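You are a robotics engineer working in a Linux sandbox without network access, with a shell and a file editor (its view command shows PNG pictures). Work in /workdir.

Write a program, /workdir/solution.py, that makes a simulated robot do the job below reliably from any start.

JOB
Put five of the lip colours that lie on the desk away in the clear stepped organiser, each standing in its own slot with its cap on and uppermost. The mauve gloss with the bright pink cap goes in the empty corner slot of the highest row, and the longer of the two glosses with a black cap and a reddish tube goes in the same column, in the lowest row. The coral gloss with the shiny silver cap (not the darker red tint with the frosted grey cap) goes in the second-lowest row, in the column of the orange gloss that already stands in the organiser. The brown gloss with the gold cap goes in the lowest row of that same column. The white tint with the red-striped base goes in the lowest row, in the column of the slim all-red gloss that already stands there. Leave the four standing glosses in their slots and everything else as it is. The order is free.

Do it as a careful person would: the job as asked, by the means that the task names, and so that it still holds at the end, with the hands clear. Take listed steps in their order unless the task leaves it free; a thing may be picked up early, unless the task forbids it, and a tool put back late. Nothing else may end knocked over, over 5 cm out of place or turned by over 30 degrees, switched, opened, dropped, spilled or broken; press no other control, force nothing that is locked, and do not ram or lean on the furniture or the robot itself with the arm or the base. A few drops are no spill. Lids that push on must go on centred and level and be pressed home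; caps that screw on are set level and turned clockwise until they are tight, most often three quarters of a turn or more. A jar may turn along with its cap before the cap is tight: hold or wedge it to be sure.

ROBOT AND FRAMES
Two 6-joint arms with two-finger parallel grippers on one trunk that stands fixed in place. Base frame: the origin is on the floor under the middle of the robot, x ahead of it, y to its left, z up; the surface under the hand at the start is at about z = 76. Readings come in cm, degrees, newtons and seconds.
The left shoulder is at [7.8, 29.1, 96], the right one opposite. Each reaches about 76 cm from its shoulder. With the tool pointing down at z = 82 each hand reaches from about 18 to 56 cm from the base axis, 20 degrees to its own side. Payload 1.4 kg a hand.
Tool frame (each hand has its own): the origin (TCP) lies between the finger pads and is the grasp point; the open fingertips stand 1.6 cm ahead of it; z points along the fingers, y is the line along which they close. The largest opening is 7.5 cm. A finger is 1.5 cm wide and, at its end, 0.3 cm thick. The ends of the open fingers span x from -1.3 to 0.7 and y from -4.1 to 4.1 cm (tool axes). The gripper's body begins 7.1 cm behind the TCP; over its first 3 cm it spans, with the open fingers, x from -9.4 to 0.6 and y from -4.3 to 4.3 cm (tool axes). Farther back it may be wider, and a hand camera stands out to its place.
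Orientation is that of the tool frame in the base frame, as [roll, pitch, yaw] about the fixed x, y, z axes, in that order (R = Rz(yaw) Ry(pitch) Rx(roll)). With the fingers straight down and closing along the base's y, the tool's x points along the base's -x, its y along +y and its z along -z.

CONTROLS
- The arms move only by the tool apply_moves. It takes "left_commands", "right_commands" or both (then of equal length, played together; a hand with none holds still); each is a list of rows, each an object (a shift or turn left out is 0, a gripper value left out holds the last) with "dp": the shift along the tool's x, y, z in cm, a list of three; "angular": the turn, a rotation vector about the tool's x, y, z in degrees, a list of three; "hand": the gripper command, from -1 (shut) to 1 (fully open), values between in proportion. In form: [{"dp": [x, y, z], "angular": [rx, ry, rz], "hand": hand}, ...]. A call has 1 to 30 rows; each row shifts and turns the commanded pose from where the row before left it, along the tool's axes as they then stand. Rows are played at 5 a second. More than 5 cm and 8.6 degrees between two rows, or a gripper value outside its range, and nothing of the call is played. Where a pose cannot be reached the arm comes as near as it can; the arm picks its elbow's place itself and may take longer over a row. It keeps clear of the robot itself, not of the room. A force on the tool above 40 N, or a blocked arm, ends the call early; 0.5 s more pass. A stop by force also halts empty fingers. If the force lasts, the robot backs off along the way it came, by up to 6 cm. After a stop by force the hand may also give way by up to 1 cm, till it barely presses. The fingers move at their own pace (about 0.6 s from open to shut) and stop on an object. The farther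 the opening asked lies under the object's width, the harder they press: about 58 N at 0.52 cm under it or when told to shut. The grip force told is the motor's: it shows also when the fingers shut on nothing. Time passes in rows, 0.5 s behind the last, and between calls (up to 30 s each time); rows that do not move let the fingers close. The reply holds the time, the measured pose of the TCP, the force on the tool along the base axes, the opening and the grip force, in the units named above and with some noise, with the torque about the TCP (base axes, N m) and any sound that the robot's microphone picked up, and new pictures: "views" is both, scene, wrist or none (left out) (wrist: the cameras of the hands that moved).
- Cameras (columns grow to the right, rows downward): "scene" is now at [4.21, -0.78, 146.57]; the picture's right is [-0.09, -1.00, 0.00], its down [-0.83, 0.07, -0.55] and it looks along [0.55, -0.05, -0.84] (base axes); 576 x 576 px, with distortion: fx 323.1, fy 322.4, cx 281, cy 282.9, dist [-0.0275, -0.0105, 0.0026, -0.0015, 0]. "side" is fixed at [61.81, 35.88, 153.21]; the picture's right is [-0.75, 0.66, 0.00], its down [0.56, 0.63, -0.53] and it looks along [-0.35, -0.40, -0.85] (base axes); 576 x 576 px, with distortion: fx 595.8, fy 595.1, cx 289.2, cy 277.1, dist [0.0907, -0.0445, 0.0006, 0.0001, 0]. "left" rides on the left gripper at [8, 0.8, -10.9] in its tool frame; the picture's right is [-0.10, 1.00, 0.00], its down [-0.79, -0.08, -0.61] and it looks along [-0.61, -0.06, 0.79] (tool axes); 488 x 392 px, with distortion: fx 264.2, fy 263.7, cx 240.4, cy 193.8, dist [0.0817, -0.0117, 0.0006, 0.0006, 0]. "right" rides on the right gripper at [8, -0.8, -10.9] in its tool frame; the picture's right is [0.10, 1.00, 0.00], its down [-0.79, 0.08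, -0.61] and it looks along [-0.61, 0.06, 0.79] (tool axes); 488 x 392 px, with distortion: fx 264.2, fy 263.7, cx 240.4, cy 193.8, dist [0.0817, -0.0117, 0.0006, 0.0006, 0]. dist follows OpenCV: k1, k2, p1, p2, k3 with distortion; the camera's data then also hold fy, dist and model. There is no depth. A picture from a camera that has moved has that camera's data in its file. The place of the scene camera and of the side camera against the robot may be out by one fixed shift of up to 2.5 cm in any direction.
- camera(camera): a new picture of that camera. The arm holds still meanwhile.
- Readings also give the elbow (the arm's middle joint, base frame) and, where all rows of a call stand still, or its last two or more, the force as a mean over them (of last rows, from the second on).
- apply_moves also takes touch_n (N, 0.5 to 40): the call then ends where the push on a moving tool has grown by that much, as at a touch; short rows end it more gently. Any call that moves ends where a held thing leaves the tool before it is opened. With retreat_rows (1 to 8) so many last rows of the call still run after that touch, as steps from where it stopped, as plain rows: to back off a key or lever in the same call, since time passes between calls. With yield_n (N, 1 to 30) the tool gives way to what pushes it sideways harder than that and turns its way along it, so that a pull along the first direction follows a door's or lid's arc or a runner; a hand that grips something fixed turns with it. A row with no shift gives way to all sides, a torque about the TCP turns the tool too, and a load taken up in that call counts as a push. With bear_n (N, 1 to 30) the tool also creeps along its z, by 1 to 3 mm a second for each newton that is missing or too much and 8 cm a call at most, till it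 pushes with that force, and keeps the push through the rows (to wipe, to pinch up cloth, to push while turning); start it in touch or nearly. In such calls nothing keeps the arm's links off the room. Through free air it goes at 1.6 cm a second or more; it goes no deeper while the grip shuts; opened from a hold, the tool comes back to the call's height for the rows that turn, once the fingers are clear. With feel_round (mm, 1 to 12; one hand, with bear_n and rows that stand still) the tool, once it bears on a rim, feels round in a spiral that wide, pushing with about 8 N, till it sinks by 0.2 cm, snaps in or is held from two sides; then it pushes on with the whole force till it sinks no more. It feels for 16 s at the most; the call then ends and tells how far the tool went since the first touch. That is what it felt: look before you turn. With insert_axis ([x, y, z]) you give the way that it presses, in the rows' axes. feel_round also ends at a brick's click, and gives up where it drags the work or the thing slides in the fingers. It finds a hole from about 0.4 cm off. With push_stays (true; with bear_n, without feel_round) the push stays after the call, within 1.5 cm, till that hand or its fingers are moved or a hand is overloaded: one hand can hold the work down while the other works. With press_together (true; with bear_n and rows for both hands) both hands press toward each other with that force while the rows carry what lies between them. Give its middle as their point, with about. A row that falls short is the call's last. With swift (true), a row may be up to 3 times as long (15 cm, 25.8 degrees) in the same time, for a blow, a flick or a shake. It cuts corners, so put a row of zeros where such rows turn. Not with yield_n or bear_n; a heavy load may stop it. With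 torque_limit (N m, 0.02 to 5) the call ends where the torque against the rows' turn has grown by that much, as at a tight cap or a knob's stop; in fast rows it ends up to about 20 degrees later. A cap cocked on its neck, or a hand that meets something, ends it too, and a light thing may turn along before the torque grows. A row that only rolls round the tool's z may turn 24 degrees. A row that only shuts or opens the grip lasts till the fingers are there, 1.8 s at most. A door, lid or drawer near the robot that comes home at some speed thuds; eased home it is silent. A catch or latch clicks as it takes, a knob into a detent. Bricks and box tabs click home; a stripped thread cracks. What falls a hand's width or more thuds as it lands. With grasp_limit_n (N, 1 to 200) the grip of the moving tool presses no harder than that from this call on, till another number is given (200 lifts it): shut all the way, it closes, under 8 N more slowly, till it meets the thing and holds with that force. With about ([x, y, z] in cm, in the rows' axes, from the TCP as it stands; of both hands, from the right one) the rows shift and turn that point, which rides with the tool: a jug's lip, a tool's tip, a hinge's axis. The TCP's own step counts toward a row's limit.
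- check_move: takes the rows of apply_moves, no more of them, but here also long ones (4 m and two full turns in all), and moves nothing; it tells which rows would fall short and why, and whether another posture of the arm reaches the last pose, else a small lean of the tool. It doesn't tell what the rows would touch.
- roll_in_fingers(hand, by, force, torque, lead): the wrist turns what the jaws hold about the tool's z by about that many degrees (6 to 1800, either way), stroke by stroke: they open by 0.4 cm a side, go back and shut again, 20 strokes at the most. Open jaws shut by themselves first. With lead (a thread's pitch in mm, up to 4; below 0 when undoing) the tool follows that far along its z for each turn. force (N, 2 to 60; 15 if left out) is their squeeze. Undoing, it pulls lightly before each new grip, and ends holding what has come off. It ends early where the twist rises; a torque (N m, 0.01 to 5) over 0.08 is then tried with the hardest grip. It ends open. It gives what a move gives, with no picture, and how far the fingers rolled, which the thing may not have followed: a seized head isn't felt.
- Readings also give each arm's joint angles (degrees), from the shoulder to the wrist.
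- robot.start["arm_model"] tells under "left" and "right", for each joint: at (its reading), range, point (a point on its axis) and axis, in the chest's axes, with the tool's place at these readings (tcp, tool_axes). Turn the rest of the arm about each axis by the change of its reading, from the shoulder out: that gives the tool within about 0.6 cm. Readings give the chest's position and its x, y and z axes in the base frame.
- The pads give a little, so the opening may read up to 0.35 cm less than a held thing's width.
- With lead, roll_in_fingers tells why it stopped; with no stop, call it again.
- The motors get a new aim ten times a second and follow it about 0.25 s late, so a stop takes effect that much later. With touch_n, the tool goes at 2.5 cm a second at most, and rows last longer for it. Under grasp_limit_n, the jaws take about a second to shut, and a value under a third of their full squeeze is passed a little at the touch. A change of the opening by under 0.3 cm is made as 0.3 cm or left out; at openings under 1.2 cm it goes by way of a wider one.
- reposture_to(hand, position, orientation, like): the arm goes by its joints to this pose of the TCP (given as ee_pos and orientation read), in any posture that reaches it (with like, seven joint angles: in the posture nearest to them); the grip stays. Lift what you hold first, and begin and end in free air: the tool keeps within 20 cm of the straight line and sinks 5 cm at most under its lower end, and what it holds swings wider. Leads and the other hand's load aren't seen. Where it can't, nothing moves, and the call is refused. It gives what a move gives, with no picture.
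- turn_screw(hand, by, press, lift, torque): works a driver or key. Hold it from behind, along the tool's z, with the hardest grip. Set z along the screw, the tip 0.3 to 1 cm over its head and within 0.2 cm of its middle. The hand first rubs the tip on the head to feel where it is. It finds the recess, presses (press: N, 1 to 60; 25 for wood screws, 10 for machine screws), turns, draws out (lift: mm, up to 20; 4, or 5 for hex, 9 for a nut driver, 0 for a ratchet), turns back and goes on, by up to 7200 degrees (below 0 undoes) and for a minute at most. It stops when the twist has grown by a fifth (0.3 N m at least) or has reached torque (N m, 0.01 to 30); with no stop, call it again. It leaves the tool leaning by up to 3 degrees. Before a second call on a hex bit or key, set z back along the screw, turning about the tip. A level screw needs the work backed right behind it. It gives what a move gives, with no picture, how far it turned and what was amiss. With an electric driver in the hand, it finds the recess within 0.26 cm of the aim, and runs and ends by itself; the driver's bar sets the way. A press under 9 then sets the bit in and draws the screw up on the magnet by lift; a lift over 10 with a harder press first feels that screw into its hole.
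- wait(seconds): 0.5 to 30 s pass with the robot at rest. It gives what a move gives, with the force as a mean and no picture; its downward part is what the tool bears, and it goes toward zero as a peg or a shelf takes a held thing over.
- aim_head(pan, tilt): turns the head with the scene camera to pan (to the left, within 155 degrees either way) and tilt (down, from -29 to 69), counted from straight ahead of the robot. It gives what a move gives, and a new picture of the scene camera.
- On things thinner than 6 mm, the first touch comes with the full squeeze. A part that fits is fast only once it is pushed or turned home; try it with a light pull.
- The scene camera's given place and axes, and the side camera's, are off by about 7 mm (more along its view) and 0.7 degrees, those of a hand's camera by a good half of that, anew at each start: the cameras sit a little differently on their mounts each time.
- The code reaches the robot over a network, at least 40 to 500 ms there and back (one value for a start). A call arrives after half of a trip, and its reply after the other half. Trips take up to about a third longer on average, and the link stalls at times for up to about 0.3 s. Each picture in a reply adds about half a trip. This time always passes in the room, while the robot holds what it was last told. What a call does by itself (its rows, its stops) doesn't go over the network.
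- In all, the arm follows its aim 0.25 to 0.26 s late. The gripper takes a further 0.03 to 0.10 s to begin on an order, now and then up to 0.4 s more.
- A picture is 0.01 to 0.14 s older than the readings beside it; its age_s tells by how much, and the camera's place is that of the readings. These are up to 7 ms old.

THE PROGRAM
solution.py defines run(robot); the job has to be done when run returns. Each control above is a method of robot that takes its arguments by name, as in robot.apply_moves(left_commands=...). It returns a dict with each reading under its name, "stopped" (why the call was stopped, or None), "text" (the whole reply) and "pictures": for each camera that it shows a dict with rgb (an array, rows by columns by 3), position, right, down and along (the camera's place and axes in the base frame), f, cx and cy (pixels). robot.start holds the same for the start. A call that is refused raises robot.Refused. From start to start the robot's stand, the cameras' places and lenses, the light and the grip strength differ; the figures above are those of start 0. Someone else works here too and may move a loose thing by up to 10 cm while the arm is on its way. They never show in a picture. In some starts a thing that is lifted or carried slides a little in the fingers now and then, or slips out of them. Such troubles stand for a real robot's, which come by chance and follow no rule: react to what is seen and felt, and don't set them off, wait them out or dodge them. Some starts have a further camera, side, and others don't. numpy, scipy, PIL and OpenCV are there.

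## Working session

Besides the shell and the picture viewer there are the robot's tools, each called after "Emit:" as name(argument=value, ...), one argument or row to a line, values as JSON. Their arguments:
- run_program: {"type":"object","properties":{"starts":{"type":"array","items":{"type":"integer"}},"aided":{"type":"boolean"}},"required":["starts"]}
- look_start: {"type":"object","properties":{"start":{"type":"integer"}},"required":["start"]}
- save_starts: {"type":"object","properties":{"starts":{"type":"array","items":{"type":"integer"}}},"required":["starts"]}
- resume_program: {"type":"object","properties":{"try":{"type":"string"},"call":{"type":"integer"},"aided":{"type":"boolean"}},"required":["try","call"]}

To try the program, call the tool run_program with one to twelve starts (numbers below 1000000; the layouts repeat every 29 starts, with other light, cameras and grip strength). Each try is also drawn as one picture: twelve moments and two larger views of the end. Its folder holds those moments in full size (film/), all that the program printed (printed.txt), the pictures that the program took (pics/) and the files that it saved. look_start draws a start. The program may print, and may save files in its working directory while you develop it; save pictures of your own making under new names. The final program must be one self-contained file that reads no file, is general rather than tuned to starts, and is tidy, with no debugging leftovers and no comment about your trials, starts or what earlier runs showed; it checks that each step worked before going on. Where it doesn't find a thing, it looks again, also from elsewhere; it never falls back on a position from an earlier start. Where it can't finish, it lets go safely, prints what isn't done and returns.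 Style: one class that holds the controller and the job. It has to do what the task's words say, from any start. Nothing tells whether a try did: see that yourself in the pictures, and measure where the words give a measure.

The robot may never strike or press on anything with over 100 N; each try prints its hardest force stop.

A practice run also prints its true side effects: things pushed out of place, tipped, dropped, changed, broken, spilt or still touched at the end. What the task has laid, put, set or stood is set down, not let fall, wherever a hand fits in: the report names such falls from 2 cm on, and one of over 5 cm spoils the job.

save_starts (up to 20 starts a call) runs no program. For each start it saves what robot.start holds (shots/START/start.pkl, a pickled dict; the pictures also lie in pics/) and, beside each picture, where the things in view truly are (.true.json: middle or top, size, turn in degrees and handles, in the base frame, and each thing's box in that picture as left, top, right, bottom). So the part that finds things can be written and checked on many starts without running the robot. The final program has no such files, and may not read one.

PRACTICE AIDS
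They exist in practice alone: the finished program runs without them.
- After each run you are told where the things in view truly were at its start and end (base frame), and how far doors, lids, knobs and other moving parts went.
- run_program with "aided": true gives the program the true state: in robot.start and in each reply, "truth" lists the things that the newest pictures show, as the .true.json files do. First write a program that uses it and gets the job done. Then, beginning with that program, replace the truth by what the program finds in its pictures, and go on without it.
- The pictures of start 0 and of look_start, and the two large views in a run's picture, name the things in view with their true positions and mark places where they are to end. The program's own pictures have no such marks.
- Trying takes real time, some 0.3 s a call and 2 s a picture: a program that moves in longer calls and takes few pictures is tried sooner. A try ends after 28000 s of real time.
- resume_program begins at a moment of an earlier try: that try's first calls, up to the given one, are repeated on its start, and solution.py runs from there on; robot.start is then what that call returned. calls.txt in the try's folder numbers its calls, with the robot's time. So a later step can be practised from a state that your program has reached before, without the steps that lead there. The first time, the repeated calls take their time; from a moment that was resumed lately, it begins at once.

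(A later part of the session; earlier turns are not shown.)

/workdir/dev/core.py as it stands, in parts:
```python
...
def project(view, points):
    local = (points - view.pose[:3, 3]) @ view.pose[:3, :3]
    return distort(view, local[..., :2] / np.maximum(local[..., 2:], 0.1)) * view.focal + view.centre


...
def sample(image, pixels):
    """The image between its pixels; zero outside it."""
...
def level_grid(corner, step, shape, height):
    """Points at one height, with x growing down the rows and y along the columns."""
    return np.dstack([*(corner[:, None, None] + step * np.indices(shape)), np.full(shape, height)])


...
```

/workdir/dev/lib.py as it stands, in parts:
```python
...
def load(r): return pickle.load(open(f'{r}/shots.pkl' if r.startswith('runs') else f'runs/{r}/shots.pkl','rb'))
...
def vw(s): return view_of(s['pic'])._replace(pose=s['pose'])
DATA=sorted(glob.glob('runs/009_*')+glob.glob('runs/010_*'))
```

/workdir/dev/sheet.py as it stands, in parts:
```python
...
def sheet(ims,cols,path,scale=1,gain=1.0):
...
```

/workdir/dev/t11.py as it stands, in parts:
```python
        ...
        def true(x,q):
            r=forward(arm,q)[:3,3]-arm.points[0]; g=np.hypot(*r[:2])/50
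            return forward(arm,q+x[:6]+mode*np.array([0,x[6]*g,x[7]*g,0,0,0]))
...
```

```bash
cd /workdir && cat dev/p4_job.py
```

```text
# ---------------------------------------------------------------- the job

class Setback(Exception):
    """A step did not work; the job looks again and tries anew."""


class LipColourJob:
    """Controller of both arms, running estimate of where things are, and the job itself."""

    def __init__(self, robot):
        self.robot, self.readings = robot, robot.start
        chest = make_pose(np.array(robot.start["chest axes"]).T, robot.start["chest position"])
        self.arms = {hand: build_arm(robot.start["arm_model"][hand], chest) for hand in HANDS}
        self.mounts = {hand: np.linalg.inv(self.read_pose(hand)) @ view_of(robot.start["pictures"][hand]).pose
                       for hand in HANDS}
        spread = np.r_[OFFSET_SPREAD, OFFSET_SPREAD, SWAY_SPREAD, SWAY_SPREAD, HEAD_SPREAD, RACK_SPREAD, DESK_SPREAD]
        self.state, self.covariance = np.zeros(len(spread)), np.diag(spread ** 2)
        self.state[DESK] = DESK_HEIGHT
        self.random = np.random.default_rng(0)
        self.slots, self.taken_from = {}, {}

    # ------------------------------------------------------------ where things are

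    def read_pose(self, hand):
        roll, pitch, yaw = np.radians(self.readings[hand + "_orientation"])
        return make_pose(rot([0, 0, yaw]) @ rot([0, pitch, 0]) @ rot([roll, 0, 0]), self.readings[hand + "_ee_pos"])

    def joints(self, hand):
        return inverse(self.arms[hand], self.read_pose(hand))

    def opening(self, hand):
        return self.readings[hand + "_opening"]

    def tool_pose(self, hand, state=None):
        """Where the tool truly is, as far as the estimate knows."""
        state = self.state if state is None else state
        return forward(self.arms[hand], self.joints(hand) + state[OFFSETS[hand]]) @ nudge(state[SWAY[hand]])

    def joints_for(self, hand, pose):
        """The joint readings at which the tool truly has this pose."""
        swayless = pose @ np.linalg.inv(nudge(self.state[SWAY[hand]]))
        return inverse(self.arms[hand], swayless) - self.state[OFFSETS[hand]]

    def room(self, hand, *poses):
        """Degrees that the arm has to spare at the hardest of these poses."""
        arm, offsets = self.arms[hand], self.state[OFFSETS[hand]]
        return min(room_left(arm, joints + part) for joints in (self.joints_for(hand, pose) for pose in poses)
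                   for part in (0, offsets))

    def rack_pose(self, state=None):
        state = self.state if state is None else state
        x, y, yaw = state[RACK]
        return make_pose(rot(yaw * UP), [x, y, state[DESK]])

    def placed(self, camera, view, state=None):
        """The view with its camera where the estimate puts it."""
        state = self.state if state is None else state
        if camera in HANDS:
            return view._replace(pose=self.tool_pose(camera, state) @ self.mounts[camera])
        return view._replace(pose=shift(state[HEAD][3:]) @ view.pose @ make_pose(rot(state[HEAD][:3]), 0))

    def from_rack(self, camera, view, state=None):
        """The view with its camera placed in the organiser's frame."""
        return view._replace(pose=np.linalg.inv(self.rack_pose(state)) @ self.placed(camera, view, state).pose)

    def learn(self, misses, spread):
        """Kalman update with misses(state), which should be zero to within spread."""
        state, before = self.state, np.linalg.inv(self.covariance)
        for count in range(4):
            miss, slope = jacobian(lambda x: misses(x) / spread, state, 1e-5)
            weight = 1 / (1 + miss ** 2) if count and len(miss) > 6 else np.ones(len(miss))
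            after = np.linalg.inv(before + slope.T @ (slope * weight[:, None]))
            state = state - after @ (slope.T @ (weight * miss) + before @ (state - self.state))
        self.state, self.covariance = state, (after + after.T) / 2

    def forget(self, part, spread, keep=0.0):
        """Let this part of the estimate fade toward its first spread."""
        self.covariance[part] *= keep
        self.covariance[:, part] *= keep
        self.covariance[part, part] += np.diag((1 - keep ** 2) * spread ** 2)

    def loosen(self, hand, keep):
        self.state[SWAY[hand]] *= keep
        self.forget(SWAY[hand], SWAY_SPREAD, keep)

    def picture(self, camera):
        return view_of(self.robot.camera(camera=camera)["pictures"][camera])

    def register(self, camera, view, search=False):
        """Correct the estimate by the organiser's rims in this picture; False if they don't show."""
        curves, guess = curvature(view), self.from_rack(camera, view)
        if search:
            states = self.random.multivariate_normal(self.state, 1.5 * self.covariance, 600, check_valid="ignore")
            fit = search_rims([self.from_rack(camera, view, state) for state in states], curves, 20)
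        else:
            fit = fit_rims(guess, curves, (7, 5, 4, 3, 2), (0.015, 0.3))
        evidence, share = rim_evidence(fit, curves)
        if share < 0.55 or evidence < (0.3 if search else 0.05):
            return False
        found = nearest_rims(fit, curves, 2)
        self.loosen(camera, 0.96)
        self.learn(lambda state: rim_misses(self.from_rack(camera, view, state), found) * np.sqrt(found[2]), 1.5)
        return True

    # ------------------------------------------------------------ moving

    def play(self, hand, rows, **options):
        before = self.joints(hand)
        for first in range(0, len(rows), 30):
            self.readings = self.robot.apply_moves(**{hand + "_commands": rows[first:first + 30]}, **options)
            if self.readings["stopped"]:
                break
        self.loosen(hand, np.exp(-np.linalg.norm(self.joints(hand) - before) / 1.5))
        if self.readings["stopped"]:
            raise Setback(f"the {hand} arm {self.readings['stopped']}")

    def move(self, hand, *goals, pace=3.0, opening=None):
        """Take the tool along straight lines through these poses, by up to pace per row."""
        arm, pose, aims = self.arms[hand], self.tool_pose(hand), [self.read_pose(hand)]
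        for goal in goals:
            step = np.linalg.inv(pose) @ goal
            count = int(max(np.linalg.norm(step[:3, 3]), np.degrees(np.linalg.norm(rotvec(step))) / 2) / pace) + 1
            for share in np.arange(1, count + 1) / count:
                joints = self.joints_for(hand, between(pose, goal, share))
                aims.append(forward(arm, np.clip(joints, *(arm.limits + [0.03, -0.03]).T)))
            pose = goal
        rows = [row for start, end in zip(aims, aims[1:]) for row in rows_between(start, end)]
        if opening is not None:
            rows[0]["hand"] = 2 * opening / FULL_OPENING - 1
        self.play(hand, rows + [STILL])

    def settle(self, hand, goal, point=PAD):
        """Go to a pose and take up what friction leaves short, till this point of the tool is there."""
        for _ in range(4):
            self.move(hand, goal, pace=1.5)
            if np.linalg.norm(carry(goal, point) - carry(self.tool_pose(hand), point)) < 0.25:
                break

    def steer(self, hand, point, way):
        """Move a point of the tool a short way; its level part goes by the two joints that stick least."""
        arm, used = self.arms[hand], np.eye(6)[[0, 3]]
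        joints = inverse(arm, shift(way[2] * UP) @ self.read_pose(hand))
        _, slope = jacobian(lambda turn: carry(forward(arm, joints + turn @ used), point)[:2], np.zeros(2))
        aim = forward(arm, joints + np.linalg.solve(slope, way[:2]) @ used)
        self.play(hand, rows_between(self.read_pose(hand), aim) + [STILL])

    def touch_down(self, hand):
        """Let the tool sink until it bears lightly on something."""
        for count in (14, 6, 6, 6, 6, 6):
            pose = self.tool_pose(hand)
            self.play(hand, [STILL] * count, bear_n=2, insert_axis=(-UP @ pose[:3, :3]).tolist())
            if pose[2, 3] - self.tool_pose(hand)[2, 3] < 0.08:
                return
        raise Setback(f"the {hand} hand felt nothing below it")

    def set_fingers(self, hand, opening, **options):
        self.play(hand, [{"hand": 2 * opening / FULL_OPENING - 1}, STILL], **options)

    def park_pose(self, hand):
        return make_pose(tool_axes(SIDE[hand] * 0.35, np.pi / 2), [22, SIDE[hand] * 40, self.state[DESK] + 22])

    def travel(self, hand, goal, **options):
        """Take an empty hand to a pose, well above the things on the desk while it goes far."""
        pose, height = self.tool_pose(hand), self.state[DESK] + 10
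        far = np.linalg.norm((goal - pose)[:2, 3]) > 6
        over = [shift((height - end[2, 3]) * UP) @ end for end in (pose, goal) if far and end[2, 3] < height]
        self.move(hand, *over, goal, **options)

    def park(self, hand):
        goal = self.park_pose(hand)
        if np.linalg.norm((goal - self.tool_pose(hand))[:3, 3]) > 3:
            self.travel(hand, goal, opening=FULL_OPENING)

    # ------------------------------------------------------------ getting to know the place

    def calibrate_mount(self, hand):
        """Shift the hand's camera on its mount so that it sees the fingertips where they are."""
        for back in (0, 4, -4):
            self.travel(hand, shift([0, -SIDE[hand] * back, 0]) @ self.park_pose(hand), opening=FULL_OPENING)
            view, tips = self.picture(hand)._replace(pose=self.mounts[hand]), fingertips(self.opening(hand))[:2]
            seen = np.array([find_fingertip(view, pixel) for pixel in project(view, tips)])
            fit = least_squares(lambda x: (project(view, tips - x) - seen).ravel(), np.zeros(3))
            if np.abs(fit.fun).max() < 1.5 and np.linalg.norm(fit.x) < 2.5:
                self.mounts[hand] = shift(fit.x) @ self.mounts[hand]
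                return

    def expect_true_reach(self, hand):
        """The joints' offsets largely cancel at the fingertips in the middle of the arm's range."""
        arm = self.arms[hand]
        pose = make_pose(tool_axes(0, np.pi / 2), [35, SIDE[hand] * 15, DESK_HEIGHT + 5])
        joints = inverse(arm, pose)
        self.learn(lambda state: (forward(arm, joints + state[OFFSETS[hand]]) - pose)[:3, 3], 0.6)

    def find_organiser(self, view):
        curves, seen = curvature(view), self.placed("scene", view)
        guesses = itertools.product(range(38, 85, 7), range(-35, 36, 7), np.radians(range(-30, 31, 3)))
        views = [view._replace(pose=np.linalg.inv(make_pose(rot(yaw * UP), [x, y, self.state[DESK]])) @ seen.pose)
                 for x, y, yaw in guesses]
        fit = search_rims(views, curves, 14)
        if rim_evidence(fit, curves)[0] < 0.2:
            return False
        pose, found = seen.pose @ np.linalg.inv(fit.pose), nearest_rims(fit, curves, 2)
        self.state[RACK] = *pose[:2, 3], yaw_of(pose[:, 0])
        self.forget(RACK, RACK_SPREAD)
        self.learn(lambda state: rim_misses(self.from_rack("scene", view, state), found) * np.sqrt(found[2]), 1.2)
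        return True

    def viewpoint(self, hand, target, yaw, dip, distance):
        """Tool pose from which the camera looks at the target along about this yaw and dip."""
        for farther in range(0, 24, 2):
            eye = target - (distance + farther) * tool_axes(yaw, dip)[:, 2]
            axes = tool_axes(yaw, dip + np.radians(20))
            pose = make_pose(axes, eye - axes @ self.mounts[hand][:3, 3])
            if self.room(hand, pose) > 8:
                return pose
        raise Setback(f"the {hand} hand can't look at the organiser")

    def calibrate_arm(self, hand):
        views = []
        for yaw, dip, distance in ((25, 40, 32), (50, 30, 28), (10, 28, 24)):
            middle = carry(self.rack_pose(), RIM_MIDDLE)
            self.travel(hand, self.viewpoint(hand, middle, -SIDE[hand] * np.radians(yaw), np.radians(dip), distance))
            view = self.picture(hand)
            if self.register(hand, view, search=True):
                views.append(self.from_rack(hand, view))
        self.park(hand)
        return views

    def survey(self):
        """Park the arms and map the bare desk from the head's picture, which it gives."""
        for hand in HANDS:
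            self.park(hand)
        view = self.placed("scene", self.picture("scene"))
        self.bare = bare_desk(view, self.state[DESK])
        return view

    def clearance(self, points, gloss):
        """Distance from each of these points to anything on the desk but this gloss, seen from above."""
        return clearance(self.bare, points, self.surveyed, gloss.radius + 1.2)

    # ------------------------------------------------------------ picking up

    def grip_pose(self, gloss, tube, grip):
        """Tool pose with the fingers on both sides of a lying tube and their ends on the desk."""
        axis = axis_of(tube)
        axes = rot(grip.lean * axis) @ tool_axes(yaw_of(axis) + grip.turn, grip.dip)
        pose = make_pose(axes, tube[0] + grip.along * axis - axes @ PAD)
        return shift((self.state[DESK] - carry(pose, fingertips(2 * gloss.radius))[:, 2].min()) * UP) @ pose

    def reaches(self, hand, gloss, tube, grip):
        pose = self.grip_pose(gloss, tube, grip)
        return self.room(hand, pose) > 5 and self.room(hand, shift(LOOK_HEIGHTS[0] * UP) @ pose) > 3

    def holds(self, hand, gloss):
        return abs(self.opening(hand) - 2 * gloss.radius) < 0.5

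    def pick(self, hand, gloss, tube, grip):
        """Take a lying tube and lift it a little; gives the tube in the tool's frame."""
        for height in LOOK_HEIGHTS:
            self.travel(hand, shift(height * UP) @ self.grip_pose(gloss, tube, grip), opening=FULL_OPENING)
            expected, tube = tube, self.look_down(hand, gloss, tube)
            if tube is None or np.abs(tube - expected).max() > 0.5 * height:
                raise Setback(f"the {gloss.name} is no longer where it was")
        self.set_fingers(hand, 2 * gloss.radius + 1.8)
        self.settle(hand, shift(0.8 * UP) @ self.grip_pose(gloss, tube, grip))
        self.touch_down(hand)

        def gap(state):
            return carry(self.tool_pose(hand, state), fingertips(self.opening(hand)))[:, 2:].min(0) - state[DESK]

        if gap(self.state) > 1.0:
            raise Setback(f"something is in the way beside the {gloss.name}")
        self.set_fingers(hand, 0.0, grasp_limit_n=GRIP_FORCE)
        held = carry(np.linalg.inv(self.tool_pose(hand)), tube - gap(self.state) * -UP) * [1, 0, 1]
        self.learn(gap, 0.15)
        self.taken_from[hand] = self.tool_pose(hand)
        self.move(hand, shift(2.5 * UP) @ self.tool_pose(hand), pace=1.0)
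        if not self.holds(hand, gloss):
            raise Setback(f"the fingers missed the {gloss.name}")
        return held

    def lay_down(self, hand, gloss, pose):
        """Bring the held tube down on the desk with the tool in this pose, and let go of it."""
        self.move(hand, shift(2.5 * UP) @ pose, pace=2.0)
        self.settle(hand, shift(1.2 * UP) @ pose)
        self.touch_down(hand)
        self.set_fingers(hand, 2 * gloss.radius + 1.0)
        self.move(hand, shift(4.0 * UP) @ self.tool_pose(hand), pace=1.5)

    def slanted_grip(self, hand, gloss):
        """The grip, as slanted as the arm's reach allows, with which the tube can be stood in its slot."""
        tube = lying_tube(gloss, self.state[DESK] * UP + gloss.radius * UP, 0.0)
        for slant in np.radians(range(35, 21, -2)):
            grip = Grip(gloss.grip, np.pi / 2 + slant, 0.0, 0.0)
            held = carry(np.linalg.inv(self.grip_pose(gloss, tube, grip)), tube)
            if self.can_insert(hand, gloss, held, 6):
                return grip
        return None

    def is_ready(self, hand, gloss, tube, grip):
        """Whether the slanted grip is in reach here, with bare desk under the gripper's low body."""
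        if not self.reaches(hand, gloss, tube, grip):
            return False
        return self.clearance(carry(self.grip_pose(gloss, tube, grip), UNDERSIDE), gloss).min() > 1.5

    def upright_grips(self, gloss, tube):
        """Grips from above, those first that have room for the fingers and tilt the least."""
        def cost(grip):
            fingers = carry(self.grip_pose(gloss, tube, grip), fingertips(2 * gloss.radius + 1.8))
            cramped = max(0.0, 1.0 - self.clearance(fingers, gloss).min())
            return cramped + abs(grip.dip - np.pi / 2) + 2 * abs(grip.lean) + 0.05 * abs(grip.along - gloss.length / 2)

        return sorted(itertools.starmap(Grip, itertools.product(
            gloss.length / 2 + np.array([0, -1.5, 1.5]), np.radians([90, 80, 70, 60]), (0.0, np.pi),
            np.radians([0, -10, 10, -20, 20]))), key=cost)

    def spots(self, hand, gloss):
        """Tubes lying on bare desk, those first that lie best for this hand's slanted grip."""
        places = np.array(list(itertools.product(range(26, 47, 4), range(-33, 40, 4), range(-130, 230, 20))), float)
        places = places[np.linalg.norm((places - [30, 27, 50]) / [1, 1, 3], axis=1).argsort()]
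        places *= [1, SIDE[hand], SIDE[hand]]
        tubes = np.array([lying_tube(gloss, np.array([x, y, self.state[DESK] + gloss.radius]), np.radians(yaw))
                          for x, y, yaw in places])
        return tubes[self.clearance(np.linspace(tubes[:, 0], tubes[:, 1], 5), gloss).min(0) > 3.5]

    def lay_out(self, placer, gloss, tube, slanted):
        """Move the tube to a spot where it is ready for the slanted grip, or else toward one."""
        ways = [(hand, grip) for grip in self.upright_grips(gloss, tube) for hand in (placer, OTHER[placer])
                if self.reaches(hand, gloss, tube, grip)]
        ways = sorted(ways[:8], key=lambda way: way[0] != placer)
        spots = self.spots(placer, gloss)
        ready = [spot for spot in spots[:60] if self.is_ready(placer, gloss, spot, slanted)]
        for (hand, grip), spot in itertools.chain(itertools.product(ways, ready),
                                                  ((way, spot) for spot in spots for way in ways)):
            if self.reaches(hand, gloss, spot, grip):
                self.park(OTHER[hand])
                self.pick(hand, gloss, tube, grip)
                self.lay_down(hand, gloss, self.grip_pose(gloss, spot, grip))
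                return spot
        raise Setback(f"the {gloss.name} is out of reach")

    # ------------------------------------------------------------ putting in

    def slot_floor(self, gloss):
        return carry(self.rack_pose(), slot_floor(*self.slots[gloss]))

    def rim_heights(self, gloss):
        """How far the slot's front and back rims stand above its floor."""
        row = self.slots[gloss][0]
        return RIM_Z[row:row + 2] - FLOOR_Z[row]

    def standing_pose(self, hand, gloss, held, height):
        """Tool pose that holds the tube upright with its bottom this high over its slot's floor."""
        bottom, axis = self.slot_floor(gloss) + height * UP, axis_of(held)
        axes = tool_axes(yaw_of(bottom - self.arms[hand].points[0]), np.arctan2(-axis[2], -axis[0]))
        axes = rot(np.cross(axes @ axis, UP)) @ axes
        return make_pose(axes, bottom - axes @ held[0])

    def can_insert(self, hand, gloss, held, spare):
        """Whether the arm reaches all the way down, with its camera above the things on the desk."""
        high, low = (self.standing_pose(hand, gloss, held, height) for height in (self.rim_heights(gloss)[1] + HOVER, 0))
        return self.room(hand, high, low) > spare and (low @ self.mounts[hand])[2, 3] > self.state[DESK] + 4.5

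    def bottom_miss(self, hand, gloss, held):
        """From the middle of the slot's floor to the held tube's bottom."""
        return carry(self.tool_pose(hand), held[0]) - self.slot_floor(gloss)

    def line_up(self, hand, gloss, held):
        """Hold the tube upright over its slot, as both hands see it; gives the tube in the tool's frame."""
        for _ in range(4):
            held = self.sight_held(hand, gloss, held)
            if not self.can_insert(hand, gloss, held, 2):
                raise Setback(f"the {gloss.name} has slid too far in the fingers")
            hover = self.standing_pose(hand, gloss, held, self.rim_heights(gloss)[1] + HOVER)
            if np.abs(carry(hover, held) - carry(self.tool_pose(hand), held))[:, :2].max() < 0.6:
                return held
            self.settle(hand, hover, held[0])
        raise Setback(f"the {gloss.name} would not line up with its slot")

    def lower(self, hand, gloss, held, height, patience=3):
        """Steer the tube's bottom down to this height over the floor; False if something holds it up."""
        stalled = 0
        while (miss := self.bottom_miss(hand, gloss, held))[2] > height + 0.1:
            step = min(0.4, miss[2] - height + 0.05)
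            self.steer(hand, held[0], np.r_[-0.6 * miss[:2], -step])
            stalled = max(0, stalled + step - (miss - self.bottom_miss(hand, gloss, held))[2] - 0.03)
            if stalled > patience:
                return False
        return True

    def insert(self, hand, gloss, held):
        front, back = self.rim_heights(gloss)
        hover = self.standing_pose(hand, gloss, held, back + HOVER)
        self.move(hand, shift(1.5 * UP - 6.0 * unit(hover[:3, 2] * [1, 1, 0])) @ hover, hover, pace=2.0)
        for _ in range(4):
            held = self.line_up(hand, gloss, held)
            self.lower(hand, gloss, held, back + 0.6, 2.5)
            held = self.sight_held(hand, gloss, held)
            miss = self.bottom_miss(hand, gloss, held)
            if np.linalg.norm(miss[:2]) < 0.45 and self.lower(hand, gloss, held, front - 0.9, 0.7):
                self.lower(hand, gloss, held, 0.0, 0.4)
                return
            self.covariance[RACK, RACK] += np.diag(RACK_NUDGE ** 2)
            self.move(hand, shift((back + HOVER + 0.5 - self.bottom_miss(hand, gloss, held)[2]) * UP) @ self.tool_pose(hand),
                      pace=1.0)
        raise Setback(f"the {gloss.name} would not go into its slot")

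    def let_go(self, hand, gloss):
        self.set_fingers(hand, 2 * gloss.radius + 1.0)
        pose = self.tool_pose(hand)
        back = -unit(pose[:3, 2] * [1, 1, 0])
        self.move(hand, shift(3.0 * back + 1.0 * UP) @ pose, shift(8.0 * back + 6.0 * UP) @ pose, pace=1.0)
        self.covariance[RACK, RACK] += np.diag(RACK_NUDGE ** 2)

    def watch(self, hand, gloss):
        """Bring this hand's camera to where it sees the slot from the side, and keep its picture."""
        target = self.slot_floor(gloss) + 3.0 * UP
        self.travel(hand, self.viewpoint(hand, target, -SIDE[hand] * np.radians(48), np.radians(30), 29),
                    opening=FULL_OPENING)
        self.backdrop = self.picture(hand)
        if not self.register(hand, self.backdrop, search=True):
            raise Setback("the organiser is no longer where it was")

    # ------------------------------------------------------------ the job

    def choose_hand(self, gloss):
        """The hand that comes at the slot from outside the organiser, if it reaches, and its slanted grip."""
        leftward = self.slot_floor(gloss)[1] + 3 * slot_floor(*self.slots[gloss])[1]
        for hand in HANDS if leftward > 0 else HANDS[::-1]:
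            if grip := self.slanted_grip(hand, gloss):
                return hand, grip
        raise Setback(f"the slot for the {gloss.name} is out of reach")

    def attempt(self, gloss):
        tube = self.surveyed = self.find(gloss)
        hand, grip = self.choose_hand(gloss)
        for _ in range(3):
            if not self.is_ready(hand, gloss, tube, grip):
                tube = self.lay_out(hand, gloss, tube, grip)
        if not self.is_ready(hand, gloss, tube, grip):
            raise Setback(f"there is no room to take the {gloss.name} at a slant")
        self.watch(OTHER[hand], gloss)
        self.insert(hand, gloss, self.pick(hand, gloss, tube, grip))
        self.let_go(hand, gloss)
        self.picture(OTHER[hand])

    def recover(self, gloss):
        """Lay a tube that is still held back where it was taken, and free the hands."""
        for hand in HANDS:
            pose = self.tool_pose(hand)
            if self.holds(hand, gloss):
                high = max(0.0, self.state[DESK] + 16 - pose[2, 3]) if pose[2, 3] > self.state[DESK] + 6 else 0.0
                self.move(hand, shift(high * UP) @ pose, shift(5.0 * UP) @ self.taken_from[hand], pace=2.0)
                self.lay_down(hand, gloss, self.taken_from[hand])
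            elif self.opening(hand) < FULL_OPENING - 1:
                self.move(hand, shift(4.0 * UP) @ pose, pace=1.5)

    def put_away(self, gloss):
        for _ in range(5):
            try:
                self.attempt(gloss)
                return True
            except Setback as setback:
                print(f"Trying again: {setback}.")
                self.recover(gloss)
        return False

    def run(self):
        for hand in HANDS:
            self.expect_true_reach(hand)
            self.calibrate_mount(hand)
        self.readings = self.robot.aim_head(pan=0, tilt=55)
        view = self.picture("scene")
        self.find_organiser(view)
        views = [view for hand in HANDS for view in self.calibrate_arm(hand)]
        self.slots = {PINK: (3, 0), LONG_RED: (0, 0), CORAL: (1, 5), BROWN: (0, 5), WHITE: (0, 3)}
        for gloss in GLOSSES:
            self.put_away(gloss)
        for hand in HANDS:
            self.park(hand)


def run(robot):
    LipColourJob(robot).run()
```

```bash
cd /workdir && cat dev/devwrap.py dev/ov_aided.py dev/lib.py dev/show.py dev/build.sh dev/sheet.py
```

```text
# ================= DEV ONLY
import pickle, sys, time, traceback
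np.set_printoptions(precision=2, suppress=True, linewidth=220)
NAMES = {PINK: 'pink-cap lip gloss', LONG_RED: 'long red black-cap lip gloss', CORAL: 'silver-cap lip gloss',
         BROWN: 'gold-cap lip gloss', WHITE: 'red-striped lip tint'}
BODY = {PINK: 9.2, LONG_RED: 6.8, CORAL: 6.4, BROWN: 5.2, WHITE: 3.7}


class Spy:
    def __init__(s, robot, job):
        s._r, s._j, s.start, s.Refused, s.n = robot, job, robot.start, robot.Refused, 0

    def __getattr__(s, name):
        def call(**k):
            r = getattr(s._r, name)(**k); s.n += 1; j = s._j
            if 'truth' in r and r.get('pictures'):
                j.truth = r['truth']; j.track_rack()
            if name == 'apply_moves' and (not j.quiet or r['stopped']):
                h = 'left' if 'left_commands' in k else 'right'
                j.say(f"#{s.n} t{r['time_s']:.0f} {h[0]} n{len(k[h + '_commands'])}", {a: b for a, b in k.items() if 'commands' not in a and a != 'insert_axis'} or '',
                      r[h + '_ee_pos'], 'F', r[h + '_contact_force'], 'o', r[h + '_opening'], r[h + '_grasp_force'], r['stopped'] or '',
                      [l for l in r['text'].split('\n') if 'sound' in l.lower() or 'heard' in l.lower()] or '')
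            if name == 'camera':
                j.shots.append(dict(cam=k['camera'], pic=r['pictures'][k['camera']], truth=r.get('truth'), call=s.n, tag=j.tag,
                                    read={a: b for a, b in j.readings.items() if a not in ('pictures', 'truth', 'text', 'arm_model')}))
            return r
        return call


class Dev(LipColourJob):
    quiet, rack_true = False, None

    def __init__(s, robot):
        s.shots, s.out, s.truth, s.tag = [], open('log.txt', 'w'), None, ''
        super().__init__(Spy(robot, s))

    def say(s, *a):
        print(*a, file=s.out, flush=True)

    def note(s, shot, **k):
        shot.update(rack_true=s.rack_true, state=s.state.copy(), tools={h: s.tool_pose(h) for h in HANDS}, rack=s.rack_pose(), **k)
        shot['pose'] = s.placed(shot['cam'], view_of(shot['pic'])).pose

    def picture(s, camera):
        v = super().picture(camera); s.note(s.shots[-1]); return v

    def track_rack(s):
        T = {t['name']: t for t in s.truth}
        known = {'back row first slot': (3, 0), 'front row first slot': (0, 0), 'second row sixth slot': (1, 5), 'front row sixth slot': (0, 5), 'front row fourth slot': (0, 3)}
        P = [(slot_floor(*rc), T[n]['top'], T[n]['yaw']) for n, rc in known.items() if n in T]
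        if P:
            A, B = np.array([p[0] for p in P]), np.array([p[1] for p in P]); yaw = np.radians(P[0][2] + 90)
            if len(P) > 2:
                a, b = A - A.mean(0), B - B.mean(0); yaw = np.arctan2(np.cross(a, b)[:, 2].sum(), (a * b)[:, :2].sum())
            s.rack_true = make_pose(rot(yaw * UP), (B - A @ rot(yaw * UP).T).mean(0))

    def true_tube(s, gloss, truth=None):
        T = {t['name']: t for t in (truth or s.truth or [])}
        b, c = T.get(NAMES[gloss]), T.get(NAMES[gloss] + ' cap')
        if not b:
            return None
        a = unit(np.array(c['centre']) - b['centre']) if c else None
        if b['tilt'] == 90 and (a is None or abs(b['yaw'] + 90) < 1):
            a = heading(np.radians(b['yaw'] + 90))
        if a is None:
            return None
        return np.array(b['centre']) + np.outer([-BODY[gloss] / 2, gloss.length - BODY[gloss] / 2], a)

    def register(s, camera, view, search=False):
        g = s.from_rack(camera, view); t = time.time(); ok = super().register(camera, view, search); w = s.from_rack(camera, view)
        s.say(f'  pic{len(s.shots) - 1} reg', camera, 'search' if search else '', ok, np.round(rim_evidence(w, curvature(view)), 2), 'd', carry(np.linalg.inv(w.pose), RIM_MIDDLE) - carry(np.linalg.inv(g.pose), RIM_MIDDLE),
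              np.degrees(rotvec(np.linalg.inv(g.pose) @ w.pose)), 'rack', s.state[RACK] * [1, 1, 57.3], '%.2f' % s.state[DESK],
              *(['off', np.degrees(s.state[OFFSETS[camera]]), 'sway', s.state[SWAY[camera]] * np.repeat([57.3, 1], 3)] if camera in HANDS else []), '%.1fs' % (time.time() - t))
        for shot in s.shots[::-1]:
            if shot['cam'] == camera:
                s.note(shot, registered=ok); break
        return ok

    def touch_down(s, hand):
        super().touch_down(hand)
        s.say('  touch: tips at', carry(s.tool_pose(hand), fingertips(s.opening(hand)))[:, 2], 'desk %.2f' % s.state[DESK])

    def steer(s, hand, point, way):
        s.quiet = True; super().steer(hand, point, way); s.quiet = False
        print(' ', carry(s.tool_pose(hand), point) - s.slot_floor(s.gloss), end='', file=s.out)

    def lower(s, *a):
        ok = super().lower(*a); s.say(' lower', ok, f'#{s.robot.n}'); return ok

    def recover(s, gloss):
        s.quiet = False; s.say('!!!!! recover', sys.exc_info()[1]); return super().recover(gloss)

    def settle(s, hand, goal, point=PAD):
        super().settle(hand, goal, point)
        s.say('  settled', carry(s.tool_pose(hand), point) - carry(goal, point), np.degrees(rotvec(np.linalg.inv(goal) @ s.tool_pose(hand))))

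    def put_away(s, gloss, *a):
        s.tag = NAMES[gloss]; s.gloss = gloss; s.say('=====', gloss.name); return super().put_away(gloss, *a)

#OVERRIDES


def run(robot):
    job = Dev(robot)
    try:
        job.run()
    except Exception:
        traceback.print_exc()
    for shot in job.shots:
        shot['pic'] = dict(shot['pic'], rgb=np.asarray(shot['pic']['rgb'], np.uint8))
    pickle.dump(dict(shots=job.shots, mounts=job.mounts), open('shots.pkl', 'wb'))
    known = {}

    def find(s, gloss):
        s.survey(); s.shots[-1]['kind'] = 'survey'; t = s.true_tube(gloss)
        s.say(f'  pic{len(s.shots) - 1} survey', None if t is None else t.ravel())
        if t is None: t = s.true_tube(gloss, s.robot.start['truth'])
        return t

    def look_down(s, hand, gloss, tube):
        s.picture(hand); s.shots[-1].update(kind='down', expected=tube); t = s.true_tube(gloss)
        s.say(f'  pic{len(s.shots) - 1} down', None if t is None else t.ravel())
        return tube if t is None else t

    def sight_held(s, hand, gloss, held):
        tube = None
        for h in (hand, OTHER[hand]):
            s.register(h, s.picture(h)); s.shots[-1].update(kind='held', holder=hand, held=held)
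            t = s.true_tube(gloss); tube = tube if t is None else t
        if tube is None:
            return held
        new = carry(np.linalg.inv(s.tool_pose(hand)) @ s.rack_pose() @ np.linalg.inv(s.rack_true), tube)
        s.say('  held', new.ravel(), 'was', held.ravel(), 'true miss', carry(np.linalg.inv(s.rack_true), tube).ravel() - np.tile(slot_floor(*s.slots[gloss]), 2))
        return new
import sys,pickle,time,glob,json
sys.path.insert(0,'dev')
exec(''.join(open(f'dev/{p}.py').read() for p in ('p1_geom','p2_rack','p3_tubes','p4_job')))
from sheet import sheet
np.set_printoptions(precision=2,suppress=True,linewidth=250)
NAMES = {PINK: 'pink-cap lip gloss', LONG_RED: 'long red black-cap lip gloss', CORAL: 'silver-cap lip gloss', BROWN: 'gold-cap lip gloss', WHITE: 'red-striped lip tint'}
BY={v:k for k,v in NAMES.items()}
BODY = {PINK: 9.2, LONG_RED: 6.8, CORAL: 6.4, BROWN: 5.2, WHITE: 3.7}
def rpy(a):
    r,p,y=np.radians(a); return rot([0,0,y])@rot([0,p,0])@rot([r,0,0])
def readpose(r,h): return make_pose(rpy(r[h+'_orientation']),r[h+'_ee_pos'])
def load(r): return pickle.load(open(f'{r}/shots.pkl' if r.startswith('runs') else f'runs/{r}/shots.pkl','rb'))
def true_tube(g,truth):
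    T={t['name']:t for t in truth or []}; b,c=T.get(NAMES[g]),T.get(NAMES[g]+' cap')
    if not b: return None
    a=unit(np.array(c['centre'])-b['centre']) if c else None
    if b['tilt']==90 and (a is None or abs(b['yaw']+90)<1): a=heading(np.radians(b['yaw']+90))
    if a is None: return None
    return np.array(b['centre'])+np.outer([-BODY[g]/2,g.length-BODY[g]/2],a)
def vw(s): return view_of(s['pic'])._replace(pose=s['pose'])
DATA=sorted(glob.glob('runs/009_*')+glob.glob('runs/010_*'))
import sys,pickle,numpy as np; sys.path.insert(0,'dev')
from sheet import sheet
S=pickle.load(open(f'runs/{sys.argv[1]}/shots.pkl','rb'))['shots']
idx=eval(sys.argv[2]); sheet([S[i]['pic']['rgb'] for i in idx],int(sys.argv[3]),'viz/a.png',float(sys.argv[4]) if len(sys.argv)>4 else 1,1.4)
#!/bin/bash
# usage: build.sh [final | dev [overrides-file]]
cd /workdir
cat dev/p1_geom.py dev/p2_rack.py dev/p3_tubes.py dev/p4_job.py > solution.py
cp solution.py dev/core.py
if [ "$1" != final ]; then
python - "$2" <<'P'
import sys
s=open('dev/devwrap.py').read()
open('solution.py','a').write(s.replace('#OVERRIDES',open(sys.argv[1]).read() if sys.argv[1] else ''))
P
fi
python -c "import ast;ast.parse(open('solution.py').read())" && wc -l solution.py
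import pickle,sys,numpy as np,cv2
def sheet(ims,cols,path,scale=1,gain=1.0):
    h=max(i.shape[0] for i in ims); w=max(i.shape[1] for i in ims)
    rows=(len(ims)+cols-1)//cols
    M=np.zeros((rows*h,cols*w,3),np.uint8)
    for k,i in enumerate(ims):
        i=np.clip(i.astype(float)*gain,0,255).astype(np.uint8)
        M[k//cols*h:k//cols*h+i.shape[0],k%cols*w:k%cols*w+i.shape[1]]=i
        cv2.putText(M,str(k),(k%cols*w+3,k//cols*h+14),0,0.5,(255,255,0),1)
    if scale!=1: M=cv2.resize(M,None,fx=scale,fy=scale,interpolation=cv2.INTER_CUBIC if scale>1 else cv2.INTER_AREA)
    cv2.imwrite(path,M[...,::-1])
if __name__=='__main__':
    L=pickle.load(open(sys.argv[1],'rb'))
    idx=eval(sys.argv[2]); cols=int(sys.argv[3]); sc=float(sys.argv[4]) if len(sys.argv)>4 else 1
    sheet([L[i]['pictures'][L[i]['cam']]['rgb'] for i in idx],cols,'viz/a.png',sc,1.4)
```

```bash
cd /workdir && cat > /tmp/l.py <<'E'
exec(open('dev/lib.py').read())
for r in DATA[:2]:
    S=load(r)['shots']
    print(r,[(i,s['cam'][0],s.get('kind','-')[0],s['tag'][:4]) for i,s in enumerate(S)])
E
python /tmp/l.py; python - <<'E'
import json
T=json.load(open('/workdir/shots/0/pics/000_scene.true.json')) if False else None
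import glob; print(glob.glob('/workdir/shots/0/*')+glob.glob('/workdir/shots/0/pics/*'))
E
```

```text
runs/009_start0 [(0, 'l', '-', ''), (1, 'r', '-', ''), (2, 's', '-', ''), (3, 'l', '-', ''), (4, 'l', '-', ''), (5, 'l', '-', ''), (6, 'r', '-', ''), (7, 'r', '-', ''), (8, 'r', '-', ''), (9, 's', 's', 'pink'), (10, 'l', 'd', 'pink'), (11, 'l', 'd', 'pink'), (12, 'r', '-', 'pink'), (13, 'l', 'd', 'pink'), (14, 'l', 'd', 'pink'), (15, 'l', 'h', 'pink'), (16, 'r', 'h', 'pink'), (17, 'l', 'h', 'pink'), (18, 'r', 'h', 'pink'), (19, 'r', '-', 'pink'), (20, 's', 's', 'long'), (21, 'l', 'd', 'long'), (22, 'l', 'd', 'long'), (23, 'r', '-', 'long'), (24, 'l', 'd', 'long'), (25, 'l', 'd', 'long'), (26, 'l', 'h', 'long'), (27, 'r', 'h', 'long'), (28, 'l', 'h', 'long'), (29, 'r', 'h', 'long'), (30, 'r', '-', 'long'), (31, 's', 's', 'silv'), (32, 'r', 'd', 'silv'), (33, 'r', 'd', 'silv'), (34, 'l', '-', 'silv'), (35, 'r', 'd', 'silv'), (36, 'r', 'd', 'silv'), (37, 'r', 'h', 'silv'), (38, 'l', 'h', 'silv'), (39, 'r', 'h', 'silv'), (40, 'l', 'h', 'silv'), (41, 'l', '-', 'silv'), (42, 's', 's', 'gold'), (43, 'r', 'd', 'gold'), (44, 'r', 'd', 'gold'), (45, 'l', '-', 'gold'), (46, 'r', 'd', 'gold'), (47, 'r', 'd', 'gold'), (48, 'r', 'h', 'gold'), (49, 'l', 'h', 'gold'), (50, 'r', 'h', 'gold'), (51, 'l', 'h', 'gold'), (52, 'l', '-', 'gold'), (53, 's', 's', 'red-'), (54, 'r', 'd', 'red-'), (55, 'r', 'd', 'red-'), (56, 'l', '-', 'red-'), (57, 'r', 'd', 'red-'), (58, 'r', 'd', 'red-'), (59, 'r', 'h', 'red-'), (60, 'l', 'h', 'red-'), (61, 'r', 'h', 'red-'), (62, 'l', 'h', 'red-'), (63, 'l', '-', 'red-')]
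runs/009_start3 [(0, 'l', '-', ''), (1, 'r', '-', ''), (2, 's', '-', ''), (3, 'l', '-', ''), (4, 'l', '-', ''), (5, 'l', '-', ''), (6, 'r', '-', ''), (7, 'r', '-', ''), (8, 'r', '-', ''), (9, 's', 's', 'pink'), (10, 'l', 'd', 'pink'), (11, 'l', 'd', 'pink'), (12, 'r', '-', 'pink'), (13, 'l', 'd', 'pink'), (14, 'l', 'd', 'pink'), (15, 'l', 'h', 'pink'), (16, 'r', 'h', 'pink'), (17, 'l', 'h', 'pink'), (18, 'r', 'h', 'pink'), (19, 'r', '-', 'pink'), (20, 's', 's', 'long'), (21, 'l', 'd', 'long'), (22, 'l', 'd', 'long'), (23, 'r', '-', 'long'), (24, 'l', 'd', 'long'), (25, 'l', 'd', 'long'), (26, 'l', 'h', 'long'), (27, 'r', 'h', 'long'), (28, 'l', 'h', 'long'), (29, 'r', 'h', 'long'), (30, 'l', 'h', 'long'), (31, 'r', 'h', 'long'), (32, 'r', '-', 'long'), (33, 's', 's', 'silv'), (34, 'r', 'd', 'silv'), (35, 'r', 'd', 'silv'), (36, 'l', '-', 'silv'), (37, 'r', 'd', 'silv'), (38, 'r', 'd', 'silv'), (39, 'r', 'h', 'silv'), (40, 'l', 'h', 'silv'), (41, 'r', 'h', 'silv'), (42, 'l', 'h', 'silv'), (43, 'r', 'h', 'silv'), (44, 'l', 'h', 'silv'), (45, 'r', 'h', 'silv'), (46, 'l', 'h', 'silv'), (47, 'r', 'h', 'silv'), (48, 'l', 'h', 'silv'), (49, 'l', '-', 'silv'), (50, 's', 's', 'gold'), (51, 'r', 'd', 'gold'), (52, 'r', 'd', 'gold'), (53, 's', 's', 'gold'), (54, 'r', 'd', 'gold'), (55, 'r', 'd', 'gold'), (56, 'l', '-', 'gold'), (57, 'r', 'd', 'gold'), (58, 'r', 'd', 'gold'), (59, 'r', 'h', 'gold'), (60, 'l', 'h', 'gold'), (61, 'r', 'h', 'gold'), (62, 'l', 'h', 'gold'), (63, 'l', '-', 'gold'), (64, 's', 's', 'red-'), (65, 'r', 'd', 'red-'), (66, 'r', 'd', 'red-'), (67, 'l', '-', 'red-'), (68, 'r', 'd', 'red-'), (69, 'r', 'd', 'red-'), (70, 'r', 'h', 'red-'), (71, 'l', 'h', 'red-'), (72, 'r', 'h', 'red-'), (73, 'l', 'h', 'red-'), (74, 'l', '-', 'red-')]
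['/workdir/shots/0/start.pkl', '/workdir/shots/0/pics', '/workdir/shots/0/pics/000_scene.png', '/workdir/shots/0/pics/000_left.json', '/workdir/shots/0/pics/000_left.png', '/workdir/shots/0/pics/000_side.true.json', '/workdir/shots/0/pics/000_scene.json', '/workdir/shots/0/pics/000_scene.true.json', '/workdir/shots/0/pics/000_right.true.json', '/workdir/shots/0/pics/000_right.png', '/workdir/shots/0/pics/000_left.true.json', '/workdir/shots/0/pics/000_side.json', '/workdir/shots/0/pics/000_right.json', '/workdir/shots/0/pics/000_side.png']
```

View /workdir/start0/pics/000_scene.png

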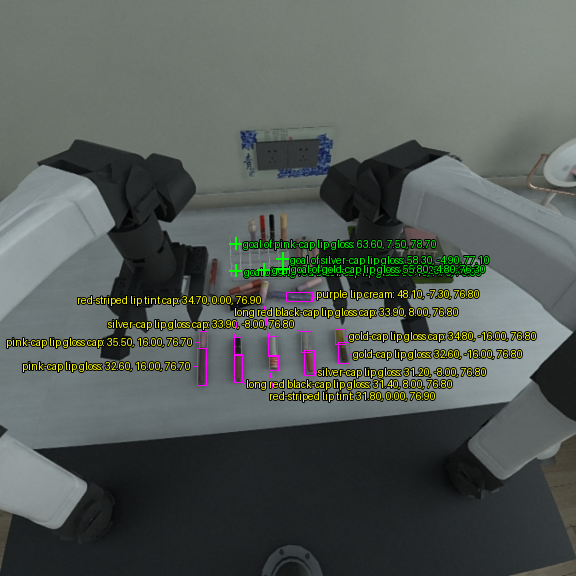

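```bash
cd /workdir && cat > /tmp/l.py <<'E'
exec(open('dev/lib.py').read())
ims=[]
for r in DATA:
    S=load(r)['shots']
    s=[s for s in S if s.get('kind')=='survey'][0]
    v=vw(s)
    g=level_grid(np.array([20.,-30]),0.15,(330,400),76.8)[::-1,::-1]
    ims.append(sample(v.rgb,project(v,g)))
sheet(ims,3,'viz/a.png',1,1.4)
E
python /tmp/l.py
```

```text
(no output)
```

View /workdir/viz/a.png

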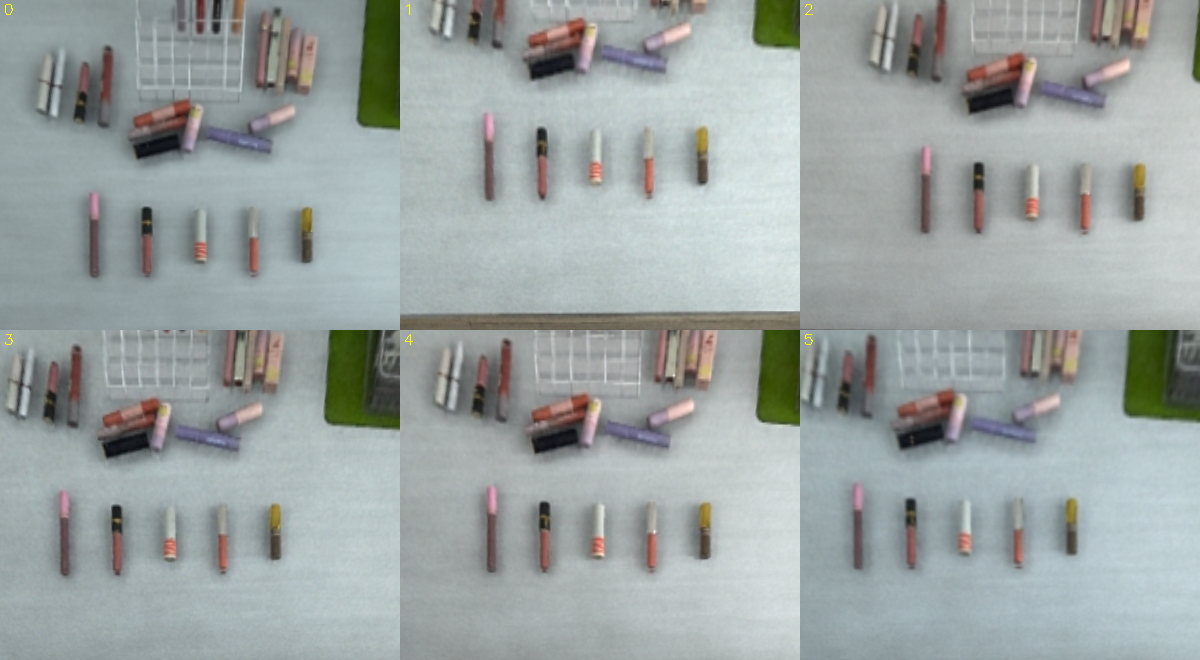

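```bash
cd /workdir && python dev/show.py 009_start0 "[10,11,13,14,35,36,57,58,46]" 3 0.85
```

```text
(no output)
```

View /workdir/viz/a.png

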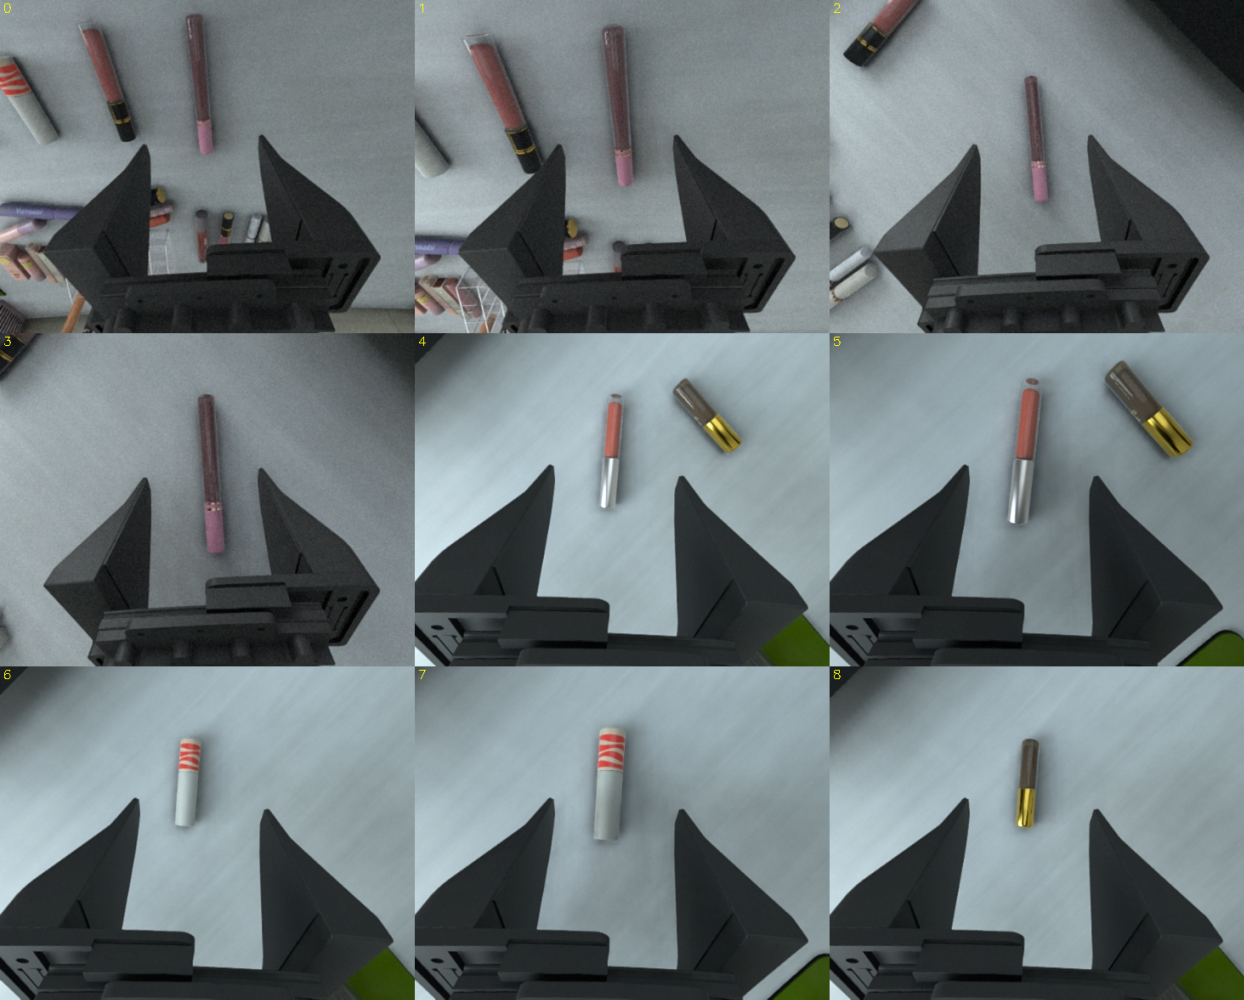

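```bash
cd /workdir && python dev/show.py 009_start0 "[17,18,19,28,29,39,40,50,51,61,62,63]" 3 0.85
```

```text
(no output)
```

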